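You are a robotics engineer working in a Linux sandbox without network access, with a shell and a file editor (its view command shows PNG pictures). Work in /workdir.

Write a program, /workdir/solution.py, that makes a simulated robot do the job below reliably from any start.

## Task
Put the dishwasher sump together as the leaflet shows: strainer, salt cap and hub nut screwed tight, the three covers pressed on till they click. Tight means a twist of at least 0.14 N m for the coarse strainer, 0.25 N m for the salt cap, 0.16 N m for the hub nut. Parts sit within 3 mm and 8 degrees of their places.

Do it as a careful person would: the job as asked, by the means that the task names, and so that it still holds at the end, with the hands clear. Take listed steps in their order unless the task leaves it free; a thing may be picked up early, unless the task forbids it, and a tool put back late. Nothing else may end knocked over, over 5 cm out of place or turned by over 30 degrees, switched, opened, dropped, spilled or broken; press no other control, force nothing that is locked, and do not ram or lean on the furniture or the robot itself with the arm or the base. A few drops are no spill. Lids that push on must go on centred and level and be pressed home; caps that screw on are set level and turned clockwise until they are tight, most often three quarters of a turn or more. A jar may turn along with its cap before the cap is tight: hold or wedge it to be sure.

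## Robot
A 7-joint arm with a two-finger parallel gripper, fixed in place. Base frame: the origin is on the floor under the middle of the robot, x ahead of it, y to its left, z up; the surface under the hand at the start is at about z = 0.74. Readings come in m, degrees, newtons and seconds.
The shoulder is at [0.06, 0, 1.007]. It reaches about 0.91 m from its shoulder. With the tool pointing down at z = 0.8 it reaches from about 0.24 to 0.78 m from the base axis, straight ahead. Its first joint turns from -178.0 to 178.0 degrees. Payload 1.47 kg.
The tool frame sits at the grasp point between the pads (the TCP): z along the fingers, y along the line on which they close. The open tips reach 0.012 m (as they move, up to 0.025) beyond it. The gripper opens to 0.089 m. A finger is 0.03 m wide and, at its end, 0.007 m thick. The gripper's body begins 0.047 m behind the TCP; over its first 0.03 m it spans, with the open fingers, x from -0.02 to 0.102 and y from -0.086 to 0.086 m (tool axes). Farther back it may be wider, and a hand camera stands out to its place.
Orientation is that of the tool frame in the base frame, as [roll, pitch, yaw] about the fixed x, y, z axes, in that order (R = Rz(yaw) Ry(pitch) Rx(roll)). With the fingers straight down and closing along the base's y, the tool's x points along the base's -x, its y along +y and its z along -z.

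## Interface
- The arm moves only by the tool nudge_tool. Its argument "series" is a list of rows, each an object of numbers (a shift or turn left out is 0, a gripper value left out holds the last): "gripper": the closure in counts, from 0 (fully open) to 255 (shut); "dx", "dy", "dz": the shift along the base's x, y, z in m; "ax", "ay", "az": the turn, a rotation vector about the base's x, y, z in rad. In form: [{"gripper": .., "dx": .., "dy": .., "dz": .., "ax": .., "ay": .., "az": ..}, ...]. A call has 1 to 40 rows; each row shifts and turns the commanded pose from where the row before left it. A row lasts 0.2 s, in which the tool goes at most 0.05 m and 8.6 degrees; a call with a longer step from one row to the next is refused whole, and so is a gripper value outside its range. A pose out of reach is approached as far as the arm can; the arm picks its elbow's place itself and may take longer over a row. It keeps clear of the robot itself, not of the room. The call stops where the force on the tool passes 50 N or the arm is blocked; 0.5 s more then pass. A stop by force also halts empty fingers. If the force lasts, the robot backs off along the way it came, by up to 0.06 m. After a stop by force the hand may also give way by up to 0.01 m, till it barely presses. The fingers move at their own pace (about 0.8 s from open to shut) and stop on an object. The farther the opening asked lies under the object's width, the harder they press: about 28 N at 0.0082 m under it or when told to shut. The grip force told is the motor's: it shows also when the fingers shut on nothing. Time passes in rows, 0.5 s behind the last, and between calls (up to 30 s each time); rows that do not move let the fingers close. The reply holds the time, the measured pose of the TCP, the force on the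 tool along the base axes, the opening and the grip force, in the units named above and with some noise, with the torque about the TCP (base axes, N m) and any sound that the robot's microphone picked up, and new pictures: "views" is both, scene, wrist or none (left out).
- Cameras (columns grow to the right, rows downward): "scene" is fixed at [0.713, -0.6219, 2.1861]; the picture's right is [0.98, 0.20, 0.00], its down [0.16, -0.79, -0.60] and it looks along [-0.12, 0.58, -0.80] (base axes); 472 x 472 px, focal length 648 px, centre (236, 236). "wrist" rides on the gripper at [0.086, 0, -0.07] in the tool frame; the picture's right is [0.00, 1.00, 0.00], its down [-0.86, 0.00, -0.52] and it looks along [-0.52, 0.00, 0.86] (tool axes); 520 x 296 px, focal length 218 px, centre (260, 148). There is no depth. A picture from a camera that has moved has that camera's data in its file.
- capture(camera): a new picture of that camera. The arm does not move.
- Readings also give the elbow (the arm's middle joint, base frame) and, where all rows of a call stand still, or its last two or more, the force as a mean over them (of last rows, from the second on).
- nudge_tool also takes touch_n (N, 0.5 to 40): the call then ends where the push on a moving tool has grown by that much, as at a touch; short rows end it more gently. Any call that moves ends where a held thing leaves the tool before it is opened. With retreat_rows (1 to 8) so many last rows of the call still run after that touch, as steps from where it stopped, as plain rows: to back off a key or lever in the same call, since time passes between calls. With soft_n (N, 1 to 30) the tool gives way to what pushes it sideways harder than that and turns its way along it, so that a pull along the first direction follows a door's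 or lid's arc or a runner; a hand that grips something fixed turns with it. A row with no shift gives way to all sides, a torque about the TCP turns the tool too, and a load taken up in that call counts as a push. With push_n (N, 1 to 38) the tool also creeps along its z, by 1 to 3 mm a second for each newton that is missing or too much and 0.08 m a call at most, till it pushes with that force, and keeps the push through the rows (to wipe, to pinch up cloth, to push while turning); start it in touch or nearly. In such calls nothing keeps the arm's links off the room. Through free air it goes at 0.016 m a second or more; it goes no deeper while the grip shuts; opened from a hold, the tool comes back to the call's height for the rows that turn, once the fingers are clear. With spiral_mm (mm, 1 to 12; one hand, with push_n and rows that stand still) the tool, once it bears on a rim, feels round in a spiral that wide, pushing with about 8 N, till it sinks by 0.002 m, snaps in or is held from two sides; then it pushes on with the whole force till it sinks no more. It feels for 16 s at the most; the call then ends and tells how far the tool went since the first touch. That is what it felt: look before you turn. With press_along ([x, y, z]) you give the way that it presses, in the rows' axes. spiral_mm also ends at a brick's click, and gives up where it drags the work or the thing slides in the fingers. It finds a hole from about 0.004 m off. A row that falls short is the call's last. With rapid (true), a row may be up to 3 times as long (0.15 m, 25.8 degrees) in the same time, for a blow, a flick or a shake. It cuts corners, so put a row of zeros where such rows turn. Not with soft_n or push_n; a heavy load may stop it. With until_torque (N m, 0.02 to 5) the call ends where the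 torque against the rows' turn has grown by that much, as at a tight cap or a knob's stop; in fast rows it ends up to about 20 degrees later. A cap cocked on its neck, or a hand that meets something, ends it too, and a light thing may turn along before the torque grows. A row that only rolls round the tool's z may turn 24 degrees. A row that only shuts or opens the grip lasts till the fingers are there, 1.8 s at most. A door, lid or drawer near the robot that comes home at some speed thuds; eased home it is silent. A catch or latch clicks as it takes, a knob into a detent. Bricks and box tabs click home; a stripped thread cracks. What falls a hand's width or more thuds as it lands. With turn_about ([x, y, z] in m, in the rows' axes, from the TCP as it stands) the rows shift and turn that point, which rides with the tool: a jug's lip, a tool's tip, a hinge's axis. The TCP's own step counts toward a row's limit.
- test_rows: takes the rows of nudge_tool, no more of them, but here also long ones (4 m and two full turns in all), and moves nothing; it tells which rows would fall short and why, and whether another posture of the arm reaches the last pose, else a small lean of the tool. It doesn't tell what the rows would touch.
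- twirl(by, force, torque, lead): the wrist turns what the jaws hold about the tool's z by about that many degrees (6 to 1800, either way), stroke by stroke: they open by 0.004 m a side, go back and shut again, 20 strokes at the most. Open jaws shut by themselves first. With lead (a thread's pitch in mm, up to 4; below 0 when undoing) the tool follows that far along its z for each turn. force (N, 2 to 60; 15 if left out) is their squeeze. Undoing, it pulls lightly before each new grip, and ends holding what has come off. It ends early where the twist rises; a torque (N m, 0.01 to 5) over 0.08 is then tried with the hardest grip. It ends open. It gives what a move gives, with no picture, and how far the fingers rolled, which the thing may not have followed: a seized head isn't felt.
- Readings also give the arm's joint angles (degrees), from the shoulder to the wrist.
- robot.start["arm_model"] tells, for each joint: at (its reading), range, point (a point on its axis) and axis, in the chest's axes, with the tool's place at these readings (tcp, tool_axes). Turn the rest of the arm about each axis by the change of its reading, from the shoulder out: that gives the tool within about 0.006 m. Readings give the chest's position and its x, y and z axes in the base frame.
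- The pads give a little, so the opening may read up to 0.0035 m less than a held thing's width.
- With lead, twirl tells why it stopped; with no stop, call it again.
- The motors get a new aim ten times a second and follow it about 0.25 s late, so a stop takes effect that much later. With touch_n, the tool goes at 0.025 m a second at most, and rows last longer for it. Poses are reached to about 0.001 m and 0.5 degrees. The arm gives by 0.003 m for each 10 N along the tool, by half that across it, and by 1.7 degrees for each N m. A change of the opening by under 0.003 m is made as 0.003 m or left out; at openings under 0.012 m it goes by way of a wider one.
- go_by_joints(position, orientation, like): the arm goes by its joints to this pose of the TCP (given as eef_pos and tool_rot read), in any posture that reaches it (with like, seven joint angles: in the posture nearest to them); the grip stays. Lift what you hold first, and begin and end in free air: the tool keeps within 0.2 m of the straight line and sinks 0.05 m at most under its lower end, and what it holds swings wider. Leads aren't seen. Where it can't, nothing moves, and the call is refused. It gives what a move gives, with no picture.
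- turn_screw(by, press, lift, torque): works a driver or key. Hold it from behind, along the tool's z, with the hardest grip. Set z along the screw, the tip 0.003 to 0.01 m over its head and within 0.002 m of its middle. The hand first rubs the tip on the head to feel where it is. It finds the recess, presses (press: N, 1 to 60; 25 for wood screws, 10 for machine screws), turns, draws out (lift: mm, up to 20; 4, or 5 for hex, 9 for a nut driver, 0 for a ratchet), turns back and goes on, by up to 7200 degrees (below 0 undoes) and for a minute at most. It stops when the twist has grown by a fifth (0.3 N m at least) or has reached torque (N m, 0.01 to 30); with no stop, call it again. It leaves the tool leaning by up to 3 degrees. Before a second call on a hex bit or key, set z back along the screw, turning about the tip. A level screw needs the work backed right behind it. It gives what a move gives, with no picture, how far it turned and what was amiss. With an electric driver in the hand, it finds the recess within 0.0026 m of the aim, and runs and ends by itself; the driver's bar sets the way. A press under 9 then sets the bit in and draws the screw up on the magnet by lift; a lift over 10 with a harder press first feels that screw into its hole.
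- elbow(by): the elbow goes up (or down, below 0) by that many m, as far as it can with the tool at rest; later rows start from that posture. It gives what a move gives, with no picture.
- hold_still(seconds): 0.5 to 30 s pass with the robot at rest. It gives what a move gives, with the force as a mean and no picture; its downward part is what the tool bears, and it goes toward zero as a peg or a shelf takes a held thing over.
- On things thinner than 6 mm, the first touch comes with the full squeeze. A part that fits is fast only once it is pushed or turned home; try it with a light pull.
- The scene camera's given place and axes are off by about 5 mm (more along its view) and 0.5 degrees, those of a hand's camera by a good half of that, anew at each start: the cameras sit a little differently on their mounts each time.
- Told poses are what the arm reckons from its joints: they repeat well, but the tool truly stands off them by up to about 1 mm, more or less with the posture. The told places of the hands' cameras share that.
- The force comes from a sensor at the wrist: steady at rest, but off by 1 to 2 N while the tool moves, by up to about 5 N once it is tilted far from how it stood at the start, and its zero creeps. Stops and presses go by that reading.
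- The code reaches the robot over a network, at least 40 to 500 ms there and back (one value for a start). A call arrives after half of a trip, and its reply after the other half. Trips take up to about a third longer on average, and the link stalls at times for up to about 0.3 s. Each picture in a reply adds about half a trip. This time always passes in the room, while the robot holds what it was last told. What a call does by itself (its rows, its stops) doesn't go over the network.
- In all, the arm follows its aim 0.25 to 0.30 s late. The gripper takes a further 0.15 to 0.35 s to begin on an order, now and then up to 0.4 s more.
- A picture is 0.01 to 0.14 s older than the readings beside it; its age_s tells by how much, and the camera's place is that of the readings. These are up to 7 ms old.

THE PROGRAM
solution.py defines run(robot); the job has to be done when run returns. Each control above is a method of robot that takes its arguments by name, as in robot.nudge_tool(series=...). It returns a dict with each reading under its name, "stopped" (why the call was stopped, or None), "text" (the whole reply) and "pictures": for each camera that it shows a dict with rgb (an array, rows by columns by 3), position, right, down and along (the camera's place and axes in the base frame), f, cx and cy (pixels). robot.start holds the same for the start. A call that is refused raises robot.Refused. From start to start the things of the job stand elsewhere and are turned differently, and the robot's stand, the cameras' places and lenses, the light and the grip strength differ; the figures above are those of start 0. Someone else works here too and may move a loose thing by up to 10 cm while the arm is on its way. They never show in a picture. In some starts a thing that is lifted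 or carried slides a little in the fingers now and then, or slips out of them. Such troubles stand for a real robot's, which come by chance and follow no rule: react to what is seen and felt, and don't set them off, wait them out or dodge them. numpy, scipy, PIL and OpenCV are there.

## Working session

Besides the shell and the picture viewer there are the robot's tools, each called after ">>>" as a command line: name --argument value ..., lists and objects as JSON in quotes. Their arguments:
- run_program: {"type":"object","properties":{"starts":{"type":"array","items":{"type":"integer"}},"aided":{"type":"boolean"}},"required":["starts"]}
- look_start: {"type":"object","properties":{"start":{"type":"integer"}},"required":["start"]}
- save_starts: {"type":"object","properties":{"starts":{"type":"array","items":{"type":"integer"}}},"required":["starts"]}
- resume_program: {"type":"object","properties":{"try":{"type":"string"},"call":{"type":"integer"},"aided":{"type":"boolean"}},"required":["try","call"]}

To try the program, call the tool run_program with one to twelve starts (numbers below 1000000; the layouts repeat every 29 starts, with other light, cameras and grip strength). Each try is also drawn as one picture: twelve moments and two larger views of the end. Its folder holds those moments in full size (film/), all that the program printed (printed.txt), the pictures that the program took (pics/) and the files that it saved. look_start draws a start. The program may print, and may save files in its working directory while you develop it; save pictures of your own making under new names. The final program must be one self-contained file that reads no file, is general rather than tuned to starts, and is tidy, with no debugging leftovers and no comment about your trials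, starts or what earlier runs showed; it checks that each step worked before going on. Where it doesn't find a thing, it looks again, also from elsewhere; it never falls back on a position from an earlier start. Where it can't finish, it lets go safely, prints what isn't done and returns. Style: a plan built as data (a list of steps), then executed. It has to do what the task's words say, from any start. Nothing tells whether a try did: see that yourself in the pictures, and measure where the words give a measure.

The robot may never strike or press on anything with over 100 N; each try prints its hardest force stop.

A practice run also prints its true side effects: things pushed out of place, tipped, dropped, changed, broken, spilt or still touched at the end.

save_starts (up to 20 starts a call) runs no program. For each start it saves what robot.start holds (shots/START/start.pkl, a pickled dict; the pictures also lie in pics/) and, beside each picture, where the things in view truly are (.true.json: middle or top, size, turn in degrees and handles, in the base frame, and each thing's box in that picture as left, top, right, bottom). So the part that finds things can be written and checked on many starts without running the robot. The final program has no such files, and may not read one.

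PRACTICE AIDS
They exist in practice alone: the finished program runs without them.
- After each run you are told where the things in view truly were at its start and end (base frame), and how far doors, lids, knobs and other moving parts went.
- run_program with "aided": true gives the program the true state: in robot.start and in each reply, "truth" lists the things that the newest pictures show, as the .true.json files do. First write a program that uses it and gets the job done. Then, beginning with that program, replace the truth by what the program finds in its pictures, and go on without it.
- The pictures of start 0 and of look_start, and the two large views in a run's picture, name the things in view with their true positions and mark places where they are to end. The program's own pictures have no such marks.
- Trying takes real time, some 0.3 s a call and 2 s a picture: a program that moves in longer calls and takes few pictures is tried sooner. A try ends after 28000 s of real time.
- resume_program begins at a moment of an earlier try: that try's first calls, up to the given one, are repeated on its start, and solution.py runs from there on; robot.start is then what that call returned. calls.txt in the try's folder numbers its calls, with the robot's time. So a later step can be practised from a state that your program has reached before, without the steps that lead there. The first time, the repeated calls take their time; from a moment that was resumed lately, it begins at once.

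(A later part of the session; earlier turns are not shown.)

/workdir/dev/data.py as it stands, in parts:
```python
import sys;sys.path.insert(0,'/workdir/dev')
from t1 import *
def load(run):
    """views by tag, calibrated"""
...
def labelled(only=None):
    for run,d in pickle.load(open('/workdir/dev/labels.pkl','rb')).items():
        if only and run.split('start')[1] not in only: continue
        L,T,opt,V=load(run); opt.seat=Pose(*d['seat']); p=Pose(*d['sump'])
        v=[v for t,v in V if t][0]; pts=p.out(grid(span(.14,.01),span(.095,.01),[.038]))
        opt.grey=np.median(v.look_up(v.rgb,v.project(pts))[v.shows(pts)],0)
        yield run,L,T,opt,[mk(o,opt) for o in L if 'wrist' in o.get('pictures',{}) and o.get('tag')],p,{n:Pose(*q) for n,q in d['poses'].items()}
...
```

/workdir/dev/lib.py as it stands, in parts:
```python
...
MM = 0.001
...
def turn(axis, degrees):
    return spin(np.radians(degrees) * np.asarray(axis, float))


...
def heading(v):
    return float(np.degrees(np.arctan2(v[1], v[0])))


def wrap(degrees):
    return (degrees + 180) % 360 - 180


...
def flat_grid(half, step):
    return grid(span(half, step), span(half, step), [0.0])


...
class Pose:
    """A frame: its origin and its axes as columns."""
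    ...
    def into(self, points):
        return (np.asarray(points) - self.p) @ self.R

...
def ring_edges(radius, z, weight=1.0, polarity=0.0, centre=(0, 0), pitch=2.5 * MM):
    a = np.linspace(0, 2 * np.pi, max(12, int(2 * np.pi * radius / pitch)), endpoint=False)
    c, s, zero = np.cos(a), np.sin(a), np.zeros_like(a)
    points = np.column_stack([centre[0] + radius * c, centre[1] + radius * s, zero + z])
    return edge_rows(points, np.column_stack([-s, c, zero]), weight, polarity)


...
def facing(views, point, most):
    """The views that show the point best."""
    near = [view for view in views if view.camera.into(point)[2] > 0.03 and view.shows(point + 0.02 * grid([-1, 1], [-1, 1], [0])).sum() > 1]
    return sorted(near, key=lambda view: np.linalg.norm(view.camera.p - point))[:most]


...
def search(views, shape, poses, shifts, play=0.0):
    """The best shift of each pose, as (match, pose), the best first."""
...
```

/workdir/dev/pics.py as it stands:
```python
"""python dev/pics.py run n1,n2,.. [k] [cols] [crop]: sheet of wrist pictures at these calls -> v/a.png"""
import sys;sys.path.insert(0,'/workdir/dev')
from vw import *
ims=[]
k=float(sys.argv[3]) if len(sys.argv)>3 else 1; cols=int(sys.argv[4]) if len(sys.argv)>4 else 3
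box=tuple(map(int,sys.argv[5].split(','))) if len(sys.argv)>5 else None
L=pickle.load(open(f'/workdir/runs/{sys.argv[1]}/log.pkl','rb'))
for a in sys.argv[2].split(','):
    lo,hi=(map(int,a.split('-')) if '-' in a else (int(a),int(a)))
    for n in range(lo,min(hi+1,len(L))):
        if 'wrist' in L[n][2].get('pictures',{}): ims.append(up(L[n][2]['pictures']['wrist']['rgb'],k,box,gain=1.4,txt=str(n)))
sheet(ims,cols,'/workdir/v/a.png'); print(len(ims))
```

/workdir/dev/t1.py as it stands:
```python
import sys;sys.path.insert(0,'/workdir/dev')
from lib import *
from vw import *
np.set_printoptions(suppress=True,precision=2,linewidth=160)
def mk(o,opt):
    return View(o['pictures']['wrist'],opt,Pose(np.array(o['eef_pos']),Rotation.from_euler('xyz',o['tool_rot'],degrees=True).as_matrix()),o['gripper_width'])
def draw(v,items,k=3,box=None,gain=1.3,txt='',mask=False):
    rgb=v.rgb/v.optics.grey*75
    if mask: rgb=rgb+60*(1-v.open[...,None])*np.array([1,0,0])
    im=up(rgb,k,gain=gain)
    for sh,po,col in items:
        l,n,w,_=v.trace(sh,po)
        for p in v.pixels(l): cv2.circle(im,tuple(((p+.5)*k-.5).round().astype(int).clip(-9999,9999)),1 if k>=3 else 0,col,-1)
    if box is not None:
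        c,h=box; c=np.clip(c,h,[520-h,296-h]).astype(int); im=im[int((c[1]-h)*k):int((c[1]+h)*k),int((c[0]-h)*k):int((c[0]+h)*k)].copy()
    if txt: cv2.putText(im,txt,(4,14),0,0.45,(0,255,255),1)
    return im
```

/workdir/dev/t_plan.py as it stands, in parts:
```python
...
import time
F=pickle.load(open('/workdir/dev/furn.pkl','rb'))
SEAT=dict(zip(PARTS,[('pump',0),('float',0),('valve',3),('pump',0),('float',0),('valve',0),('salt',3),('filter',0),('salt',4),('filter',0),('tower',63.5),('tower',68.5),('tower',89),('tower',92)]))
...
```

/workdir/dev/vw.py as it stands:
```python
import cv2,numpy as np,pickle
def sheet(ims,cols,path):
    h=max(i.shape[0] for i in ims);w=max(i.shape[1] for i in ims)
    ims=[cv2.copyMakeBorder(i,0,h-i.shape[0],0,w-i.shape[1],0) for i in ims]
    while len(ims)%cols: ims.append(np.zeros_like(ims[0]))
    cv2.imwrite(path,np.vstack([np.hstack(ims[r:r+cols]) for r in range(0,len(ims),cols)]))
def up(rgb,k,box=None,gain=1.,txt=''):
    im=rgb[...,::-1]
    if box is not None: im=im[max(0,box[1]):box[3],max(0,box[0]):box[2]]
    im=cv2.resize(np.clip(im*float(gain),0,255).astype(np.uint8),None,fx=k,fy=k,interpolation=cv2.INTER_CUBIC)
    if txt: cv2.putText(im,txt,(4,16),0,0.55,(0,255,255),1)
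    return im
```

>>> resume_program --try "012_start26" --call 19 --aided true

```text
start 26: the program ran to its end; ended at 121 s after 42 calls; force stops 0; side effects: none; picture: runs/013_start26/film.png
truly, at the start (base frame, m): dishwasher sump middle [0.5, 0.283, 0.811], turned -42.0 degrees; valve ball middle [0.071, 0.447, 0.75], turned 92.0 degrees; pump impeller middle [0.144, 0.565, 0.752], turned 161.0 degrees; mesh filter middle [0.197, 0.323, 0.759], turned 128.0 degrees; flood float middle [0.189, 0.607, 0.751], turned 38.0 degrees; salt cap seal middle [0.606, 0.068, 0.763], turned -52.0 degrees; bearing ring middle [0.657, 0.002, 0.763], turned -52.0 degrees; spray arm middle [0.765, -0.024, 0.761], turned 46.0 degrees; thrust washer middle [0.732, 0.06, 0.762], turned -52.0 degrees; valve cap middle [0.219, 0.537, 0.766], turned -45.0 degrees; pump cover middle [0.272, 0.484, 0.767], turned -45.0 degrees; coarse strainer middle [0.435, 0.508, 0.78], turned -78.0 degrees; float dome middle [0.362, 0.56, 0.772], turned -83.0 degrees; salt cap middle [0.371, 0.176, 0.751], turned -43.0 degrees; hub nut middle [0.52, -0.006, 0.75], turned 167.0 degrees; sump parts board middle [0.275, 0.48, 0.748], turned -45.0 degrees
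truly, at the end (base frame, m): dishwasher sump middle [0.5, 0.283, 0.811], turned -42.0 degrees; mesh filter middle [0.197, 0.323, 0.759], turned 128.0 degrees; salt cap seal middle [0.607, 0.065, 0.764], turned -49.0 degrees; bearing ring middle [0.657, 0.003, 0.763], turned -53.0 degrees; spray arm middle [0.765, -0.023, 0.761], turned 46.0 degrees; thrust washer middle [0.732, 0.061, 0.762], turned -52.0 degrees; coarse strainer middle [0.435, 0.508, 0.78], turned -78.0 degrees; float dome middle [0.362, 0.56, 0.772], turned -83.0 degrees; salt cap middle [0.371, 0.176, 0.751], turned -43.0 degrees; hub nut middle [0.52, -0.006, 0.75], turned 167.0 degrees; spray arm board middle [0.728, 0.067, 0.752], turned -53.0 degrees; sump leaflet middle [0.744, 0.487, 0.873], turned -37.0 degrees
```

```bash
cd /workdir && grep -v "travel\|seen\|nudge_tool {'t" runs/013_start26/log.txt | cut -c1-150;  python dev/pics.py 013_start26 4-60 2.5 4 180,130,340,260
```

```text
[2] close look salt cap seal 0.65 [-0.4  0.1  0.2] 0.00 0.00
[5] seal 30.00 783.60 55.30 27.80 [ 0.2 -0.  -0.1] ([0.606, 0.067, 0.764], -52.0, 1, [0.761, 0.766])
[6] seal up 789.10 31.30 3.90 [-0.4  0.   4.6] ([0.607, 0.067, 0.766], -51.0, 1, [0.763, 0.769])
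[7] seal up 789.10 31.30 2.70 [0.6 0.3 2.4] ([0.606, 0.067, 0.766], -51.0, 0, [0.764, 0.768])
[8]     nudge_tool {} -> [605.5  66.5 789.1] F [-0.2, 0.2, -0.2] Tz -0.01 w 30.80 1.90 ['stopped in row 2: the held thing left the tool; the commanded
[8] seal up 789.10 30.80 1.90 [-0.2  0.2 -0.2] ([0.605, 0.066, 0.766], -50.0, 0, [0.764, 0.768])
[9] seal up 791.20 30.80 2.00 [-0.2  0.1 -0.2] ([0.605, 0.066, 0.768], -50.0, 0, [0.766, 0.77])
[10] seal up 793.10 30.80 1.60 [ 0.2 -0.  -0.4] ([0.605, 0.066, 0.77], -50.0, 0, [0.768, 0.772])
[11] seal up 795.30 30.80 1.20 [-0.2 -0.  -0.3] ([0.605, 0.066, 0.772], -50.0, 0, [0.77, 0.774])
[12] seal up 797.30 30.80 1.70 [-0.2  0.  -0.1] ([0.605, 0.066, 0.774], -50.0, 0, [0.772, 0.776])
[13] seal up 799.00 30.80 1.90 [-0.1 -0.1 -0.5] ([0.605, 0.066, 0.776], -50.0, 0, [0.774, 0.778])
[19] close look salt cap seal 0.69 [ 0.  -0.4  0.2] 0.00 0.00
[22] seal 0.00 784.20 54.70 27.80 [-0.4 -0.2  1.4] ([0.607, 0.066, 0.763], -49.0, 1, [0.761, 0.766])
[23] seal up 789.50 25.20 28.20 [0.  0.4 2.1] ([0.606, 0.067, 0.767], -49.0, 0, [0.764, 0.769])
[24] seal up 791.40 25.20 28.10 [-0.1  0.1 -0. ] ([0.606, 0.066, 0.769], -49.0, 0, [0.766, 0.771])
[25] seal up 795.50 25.20 28.00 [-0.4  0.2 -0.2] ([0.606, 0.066, 0.773], -49.0, 0, [0.771, 0.775])
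[26] seal up 799.60 25.20 28.10 [-0.5  0.1 -0.1] ([0.606, 0.066, 0.777], -49.0, 0, [0.775, 0.779])
[32] close look salt cap seal 0.69 [ 0.2 -0.6  0.4] 0.00 0.00
[35] seal 40.00 783.80 54.70 28.10 [-0.4  0.2  0. ] ([0.606, 0.066, 0.764], -49.0, 0, [0.762, 0.766])
[36]     nudge_tool {} -> [606.4  66.  788.2] F [0.42, -0.61, 1.94] Tz 0.00 w 41.70 2.30 ['stopped in row 3: the held thing left the tool; the command
[36] seal up 788.20 41.70 2.30 [ 0.4 -0.6  1.9] ([0.606, 0.066, 0.766], -49.0, 0, [0.764, 0.768])
[37] seal up 792.50 39.90 0.10 [-0.4  0.4 -0.2] ([0.606, 0.065, 0.766], -49.0, 0, [0.764, 0.768])
[38] seal up 796.40 39.90 0.10 [-0.4  0.1 -0.1] ([0.607, 0.065, 0.764], -49.0, 5, [0.759, 0.769])
[39] seal up 800.50 39.90 0.00 [-0.2  0.2 -0.2] ([0.607, 0.065, 0.764], -49.0, 5, [0.759, 0.769])
[42] wall 75.99 cpu 13.52 pics 16
14
```

```bash
cd /workdir
ls runs | tail -4; ls -la v/a.png
```

```text
011_start2
012_start14
012_start26
013_start26
-rw-r--r-- 1 agent agent 1998068 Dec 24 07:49 v/a.png
```

View /workdir/v/a.png

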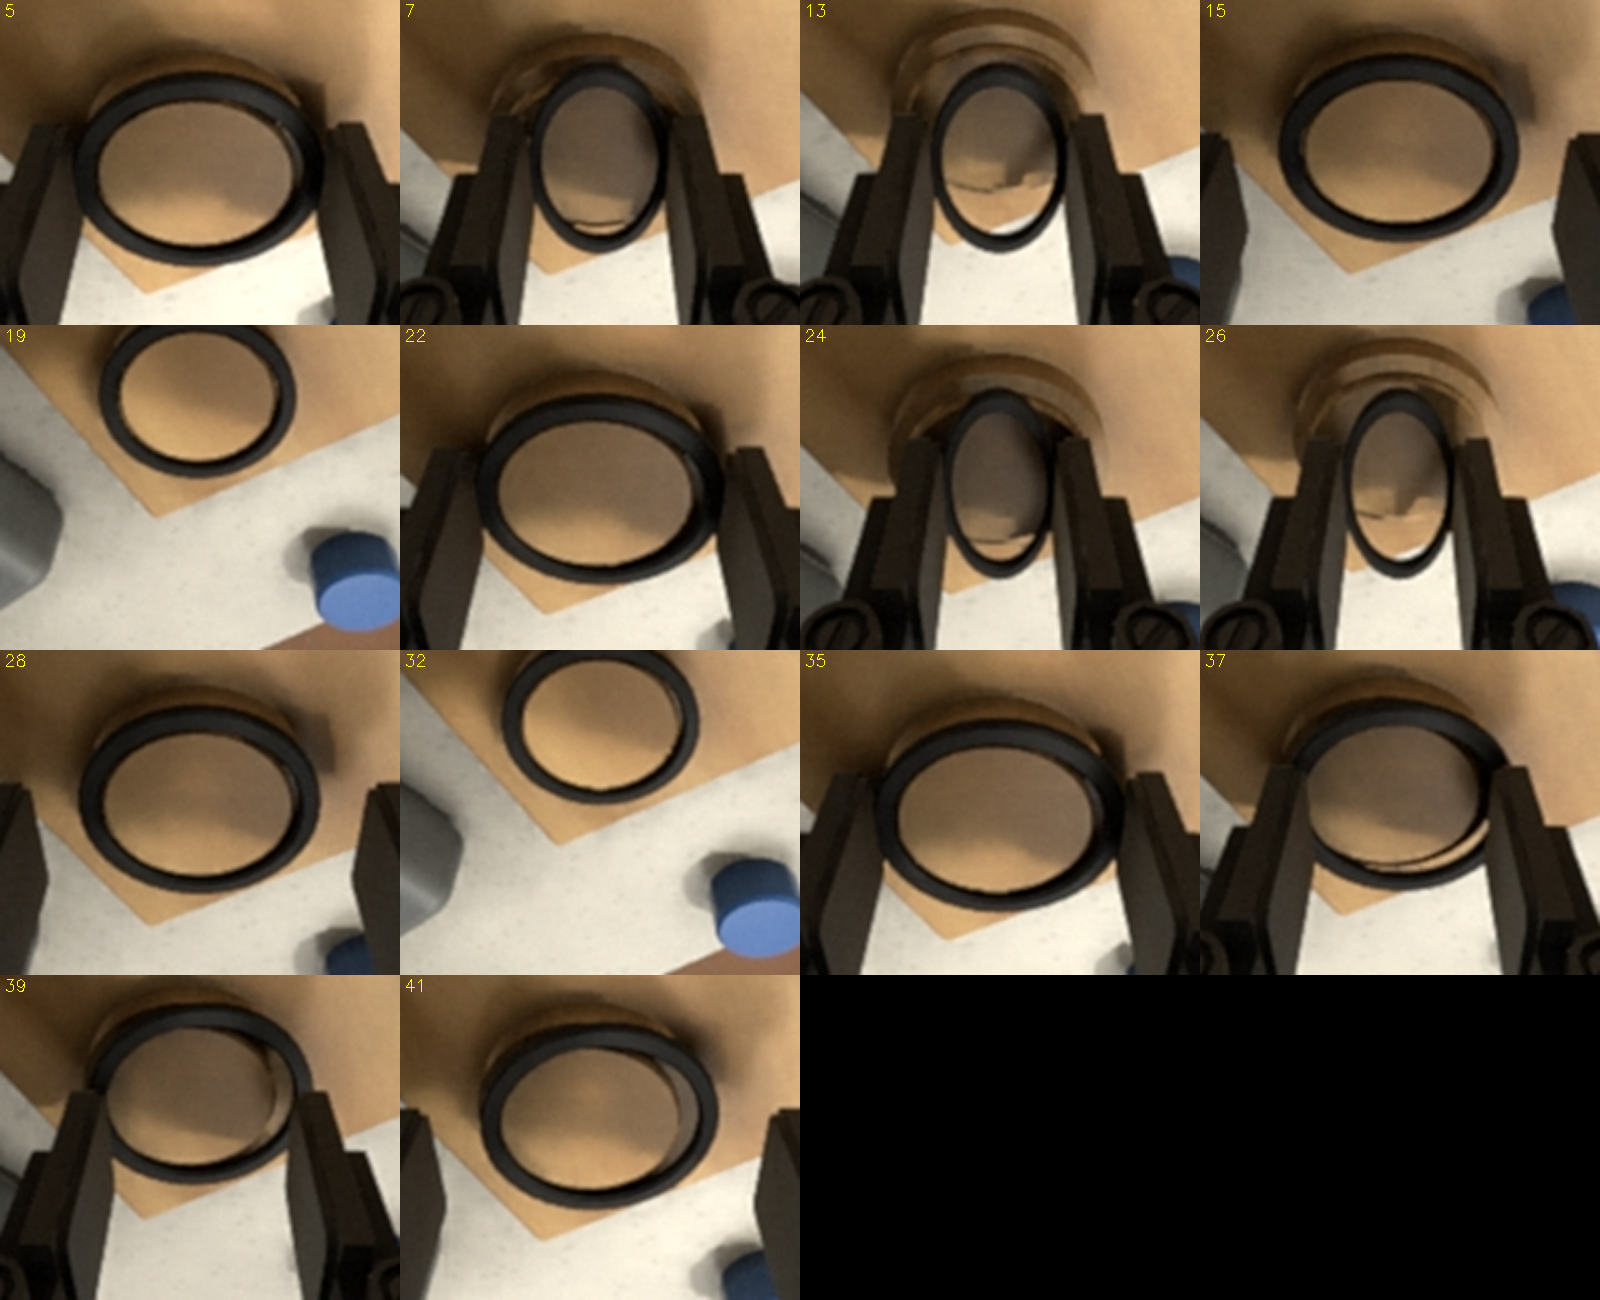

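```bash
cd /workdir && python - <<'E'
import pickle
L=pickle.load(open('runs/009_start2/log.pkl','rb'))
for n in (36,97,125,160,232): 
    o=L[n][2]; print(n,{k:v for k,v in o.items() if k not in('truth','pictures','text','joint angles','elbow','chest position','chest axes','eef_pos','tool_rot','tag')})
E
cat > /tmp/a.py <<'E'
import sys;sys.path.insert(0,'/workdir/dev')
from data import *
F=pickle.load(open('/workdir/dev/furn.pkl','rb'))
class Ring:
    def __init__(s,r): s.rows=np.vstack([ring_edges(r*MM,.005),ring_edges((r-2.5)*MM,.005)])
    def edges(s,eye): return s.rows
for run,L,T,opt,V,p,P in labelled():
    f=[Pose(*a) for a in F[run]][:2]
    out=run[4:]
    for b in f:
        yaw=wrap(heading(b.R[:,0])-heading(p.R[:,0])); 
        if abs(yaw)>90: b=Pose(b.p,b.R@turn(Z,180))
        if p.into(b.p)[0]<0:
            c=b.out([-.085,-.1,.012]); vs=facing(V,c,3)
            m,q=max((search(vs,Ring(r),[Pose(c)],flat_grid(.03,.001),.0003)[0] for r in (9,10,11,12)),key=lambda x:x[0])
            out+=f' nest {m:.2f} {b.into(q.p)[:2]*1000}'
        else: out+=' pegs '+' '.join(str(b.into(P[n].p)*1000) for n in('salt cap seal','bearing ring','thrust washer'))
    print(out)
E
python /tmp/a.py
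```

```text
36 {'stopped': "stopped in row 7: the force on the tool changed by as much as was asked; the commanded pose now lies on the row's line, as far along as the tool got", 'clock': 104.8, 'contact_force': [1.9, 0.3, 0.7], 'ft_torque': [0.0, -0.09, -0.01], 'gripper_width': 0.0167, 'grasp_force': 22.3, "joints allow a turn about the tool's z of": [180.0, -170.0], 'stopped in row 7': "the force on the tool changed by as much as was asked; the commanded pose now lies on the row's line, as far along as the tool got"}
97 {'stopped': None, 'clock': 243.5, 'contact_force': [-6.0, -1.8, 30.4], 'mean force': [-3.72, -1.14, 23.66], 'ft_torque': [-0.01, 0.44, 0.05], 'gripper_width': 0.052, 'grasp_force': 24.9, "joints allow a turn about the tool's z of": [220.0, -190.0], 'heard': 'snap'}
125 {'stopped': 'stopped in row 4: the held thing left the tool; the commanded pose is now the measured one', 'clock': 309.0, 'contact_force': [0.6, -0.5, -0.1], 'ft_torque': [0.08, 0.09, 0.01], 'gripper_width': 0.0527, 'grasp_force': 0.0, "joints allow a turn about the tool's z of": [210.0, -210.0], 'stopped in row 4': 'the held thing left the tool; the commanded pose is now the measured one'}
160 {'stopped': 'the twist at the wrist rose to the torque asked for', 'clock': 440.5, 'contact_force': [0.6, 0.1, 0.5], 'mean force': [0.57, 0.59, 0.21], 'ft_torque': [-0.01, 0.09, 0.01], 'gripper_width': 0.07, 'grasp_force': 0.2, 'fingers rolled': 855.0, 'strokes': 7}
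232 {'stopped': None, 'clock': 702.8, 'contact_force': [0.0, 0.1, 0.2], 'mean force': [-0.11, 0.08, 0.63], 'ft_torque': [0.0, 0.0, 0.01], 'gripper_width': 0.0541, 'grasp_force': 0.0, 'fingers rolled': 900.0, 'strokes': 7}
start10 nest 0.71 [-79.37 -94.31] pegs [-75.42 -94.31  20.78] [  7.69 -95.15  20.93] [ 7.86  0.18 21.05]
start2 nest 0.73 [-80.   -93.67] pegs [-75.15 -94.05  20.8 ] [  7.95 -94.22  20.91] [ 7.74  1.23 20.97]
start30 nest 0.71 [-77.91 -94.36] pegs [-75.48 -95.37  20.71] [  7.42 -95.9   20.86] [ 7.56 -0.92 20.97]
start34 nest 0.70 [-80.74 -94.35] pegs [-75.04 -94.44  20.91] [  8.05 -94.88  21.15] [ 7.74  0.48 21.03]
start36 pegs [-75.3  -95.06  20.92] [  7.74 -95.41  21.06] [ 7.51 -0.02 21.02] nest 0.77 [-79.32 -95.78]
start37 pegs [-75.2  -94.97  21.11] [  7.7  -94.91  21.23] [ 7.52  0.35 21.01] nest 0.70 [-78.92 -94.7 ]
start41 pegs [-75.57 -94.43  20.91] [  7.8  -94.91  20.97] [ 7.72  0.3  20.97] nest 0.70 [-79.32 -95.79]
start42 pegs [-75.65 -94.08  20.79] [  7.76 -94.21  20.84] [ 7.61  1.24 21.04] nest 0.71 [-80.  -95.1]
start47 nest 0.69 [-80.11 -94.99] pegs [-76.06 -94.35  20.69] [  6.95 -95.01  21.  ] [ 6.99  0.16 20.98]
start49 nest 0.72 [-79.61 -94.09] pegs [-75.33 -94.72  20.94] [  7.66 -94.91  21.11] [ 7.38  0.4  21.  ]
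start54 nest 0.74 [-81.5  -95.03] pegs [-75.16 -93.95  20.93] [  7.9  -94.06  21.02] [ 7.51  0.69 20.91]
start57 pegs [-75.33 -95.06  21.06] [  7.69 -95.3   20.88] [ 7.94 -0.02 20.99] nest 0.69 [-78.63 -93.64]
```

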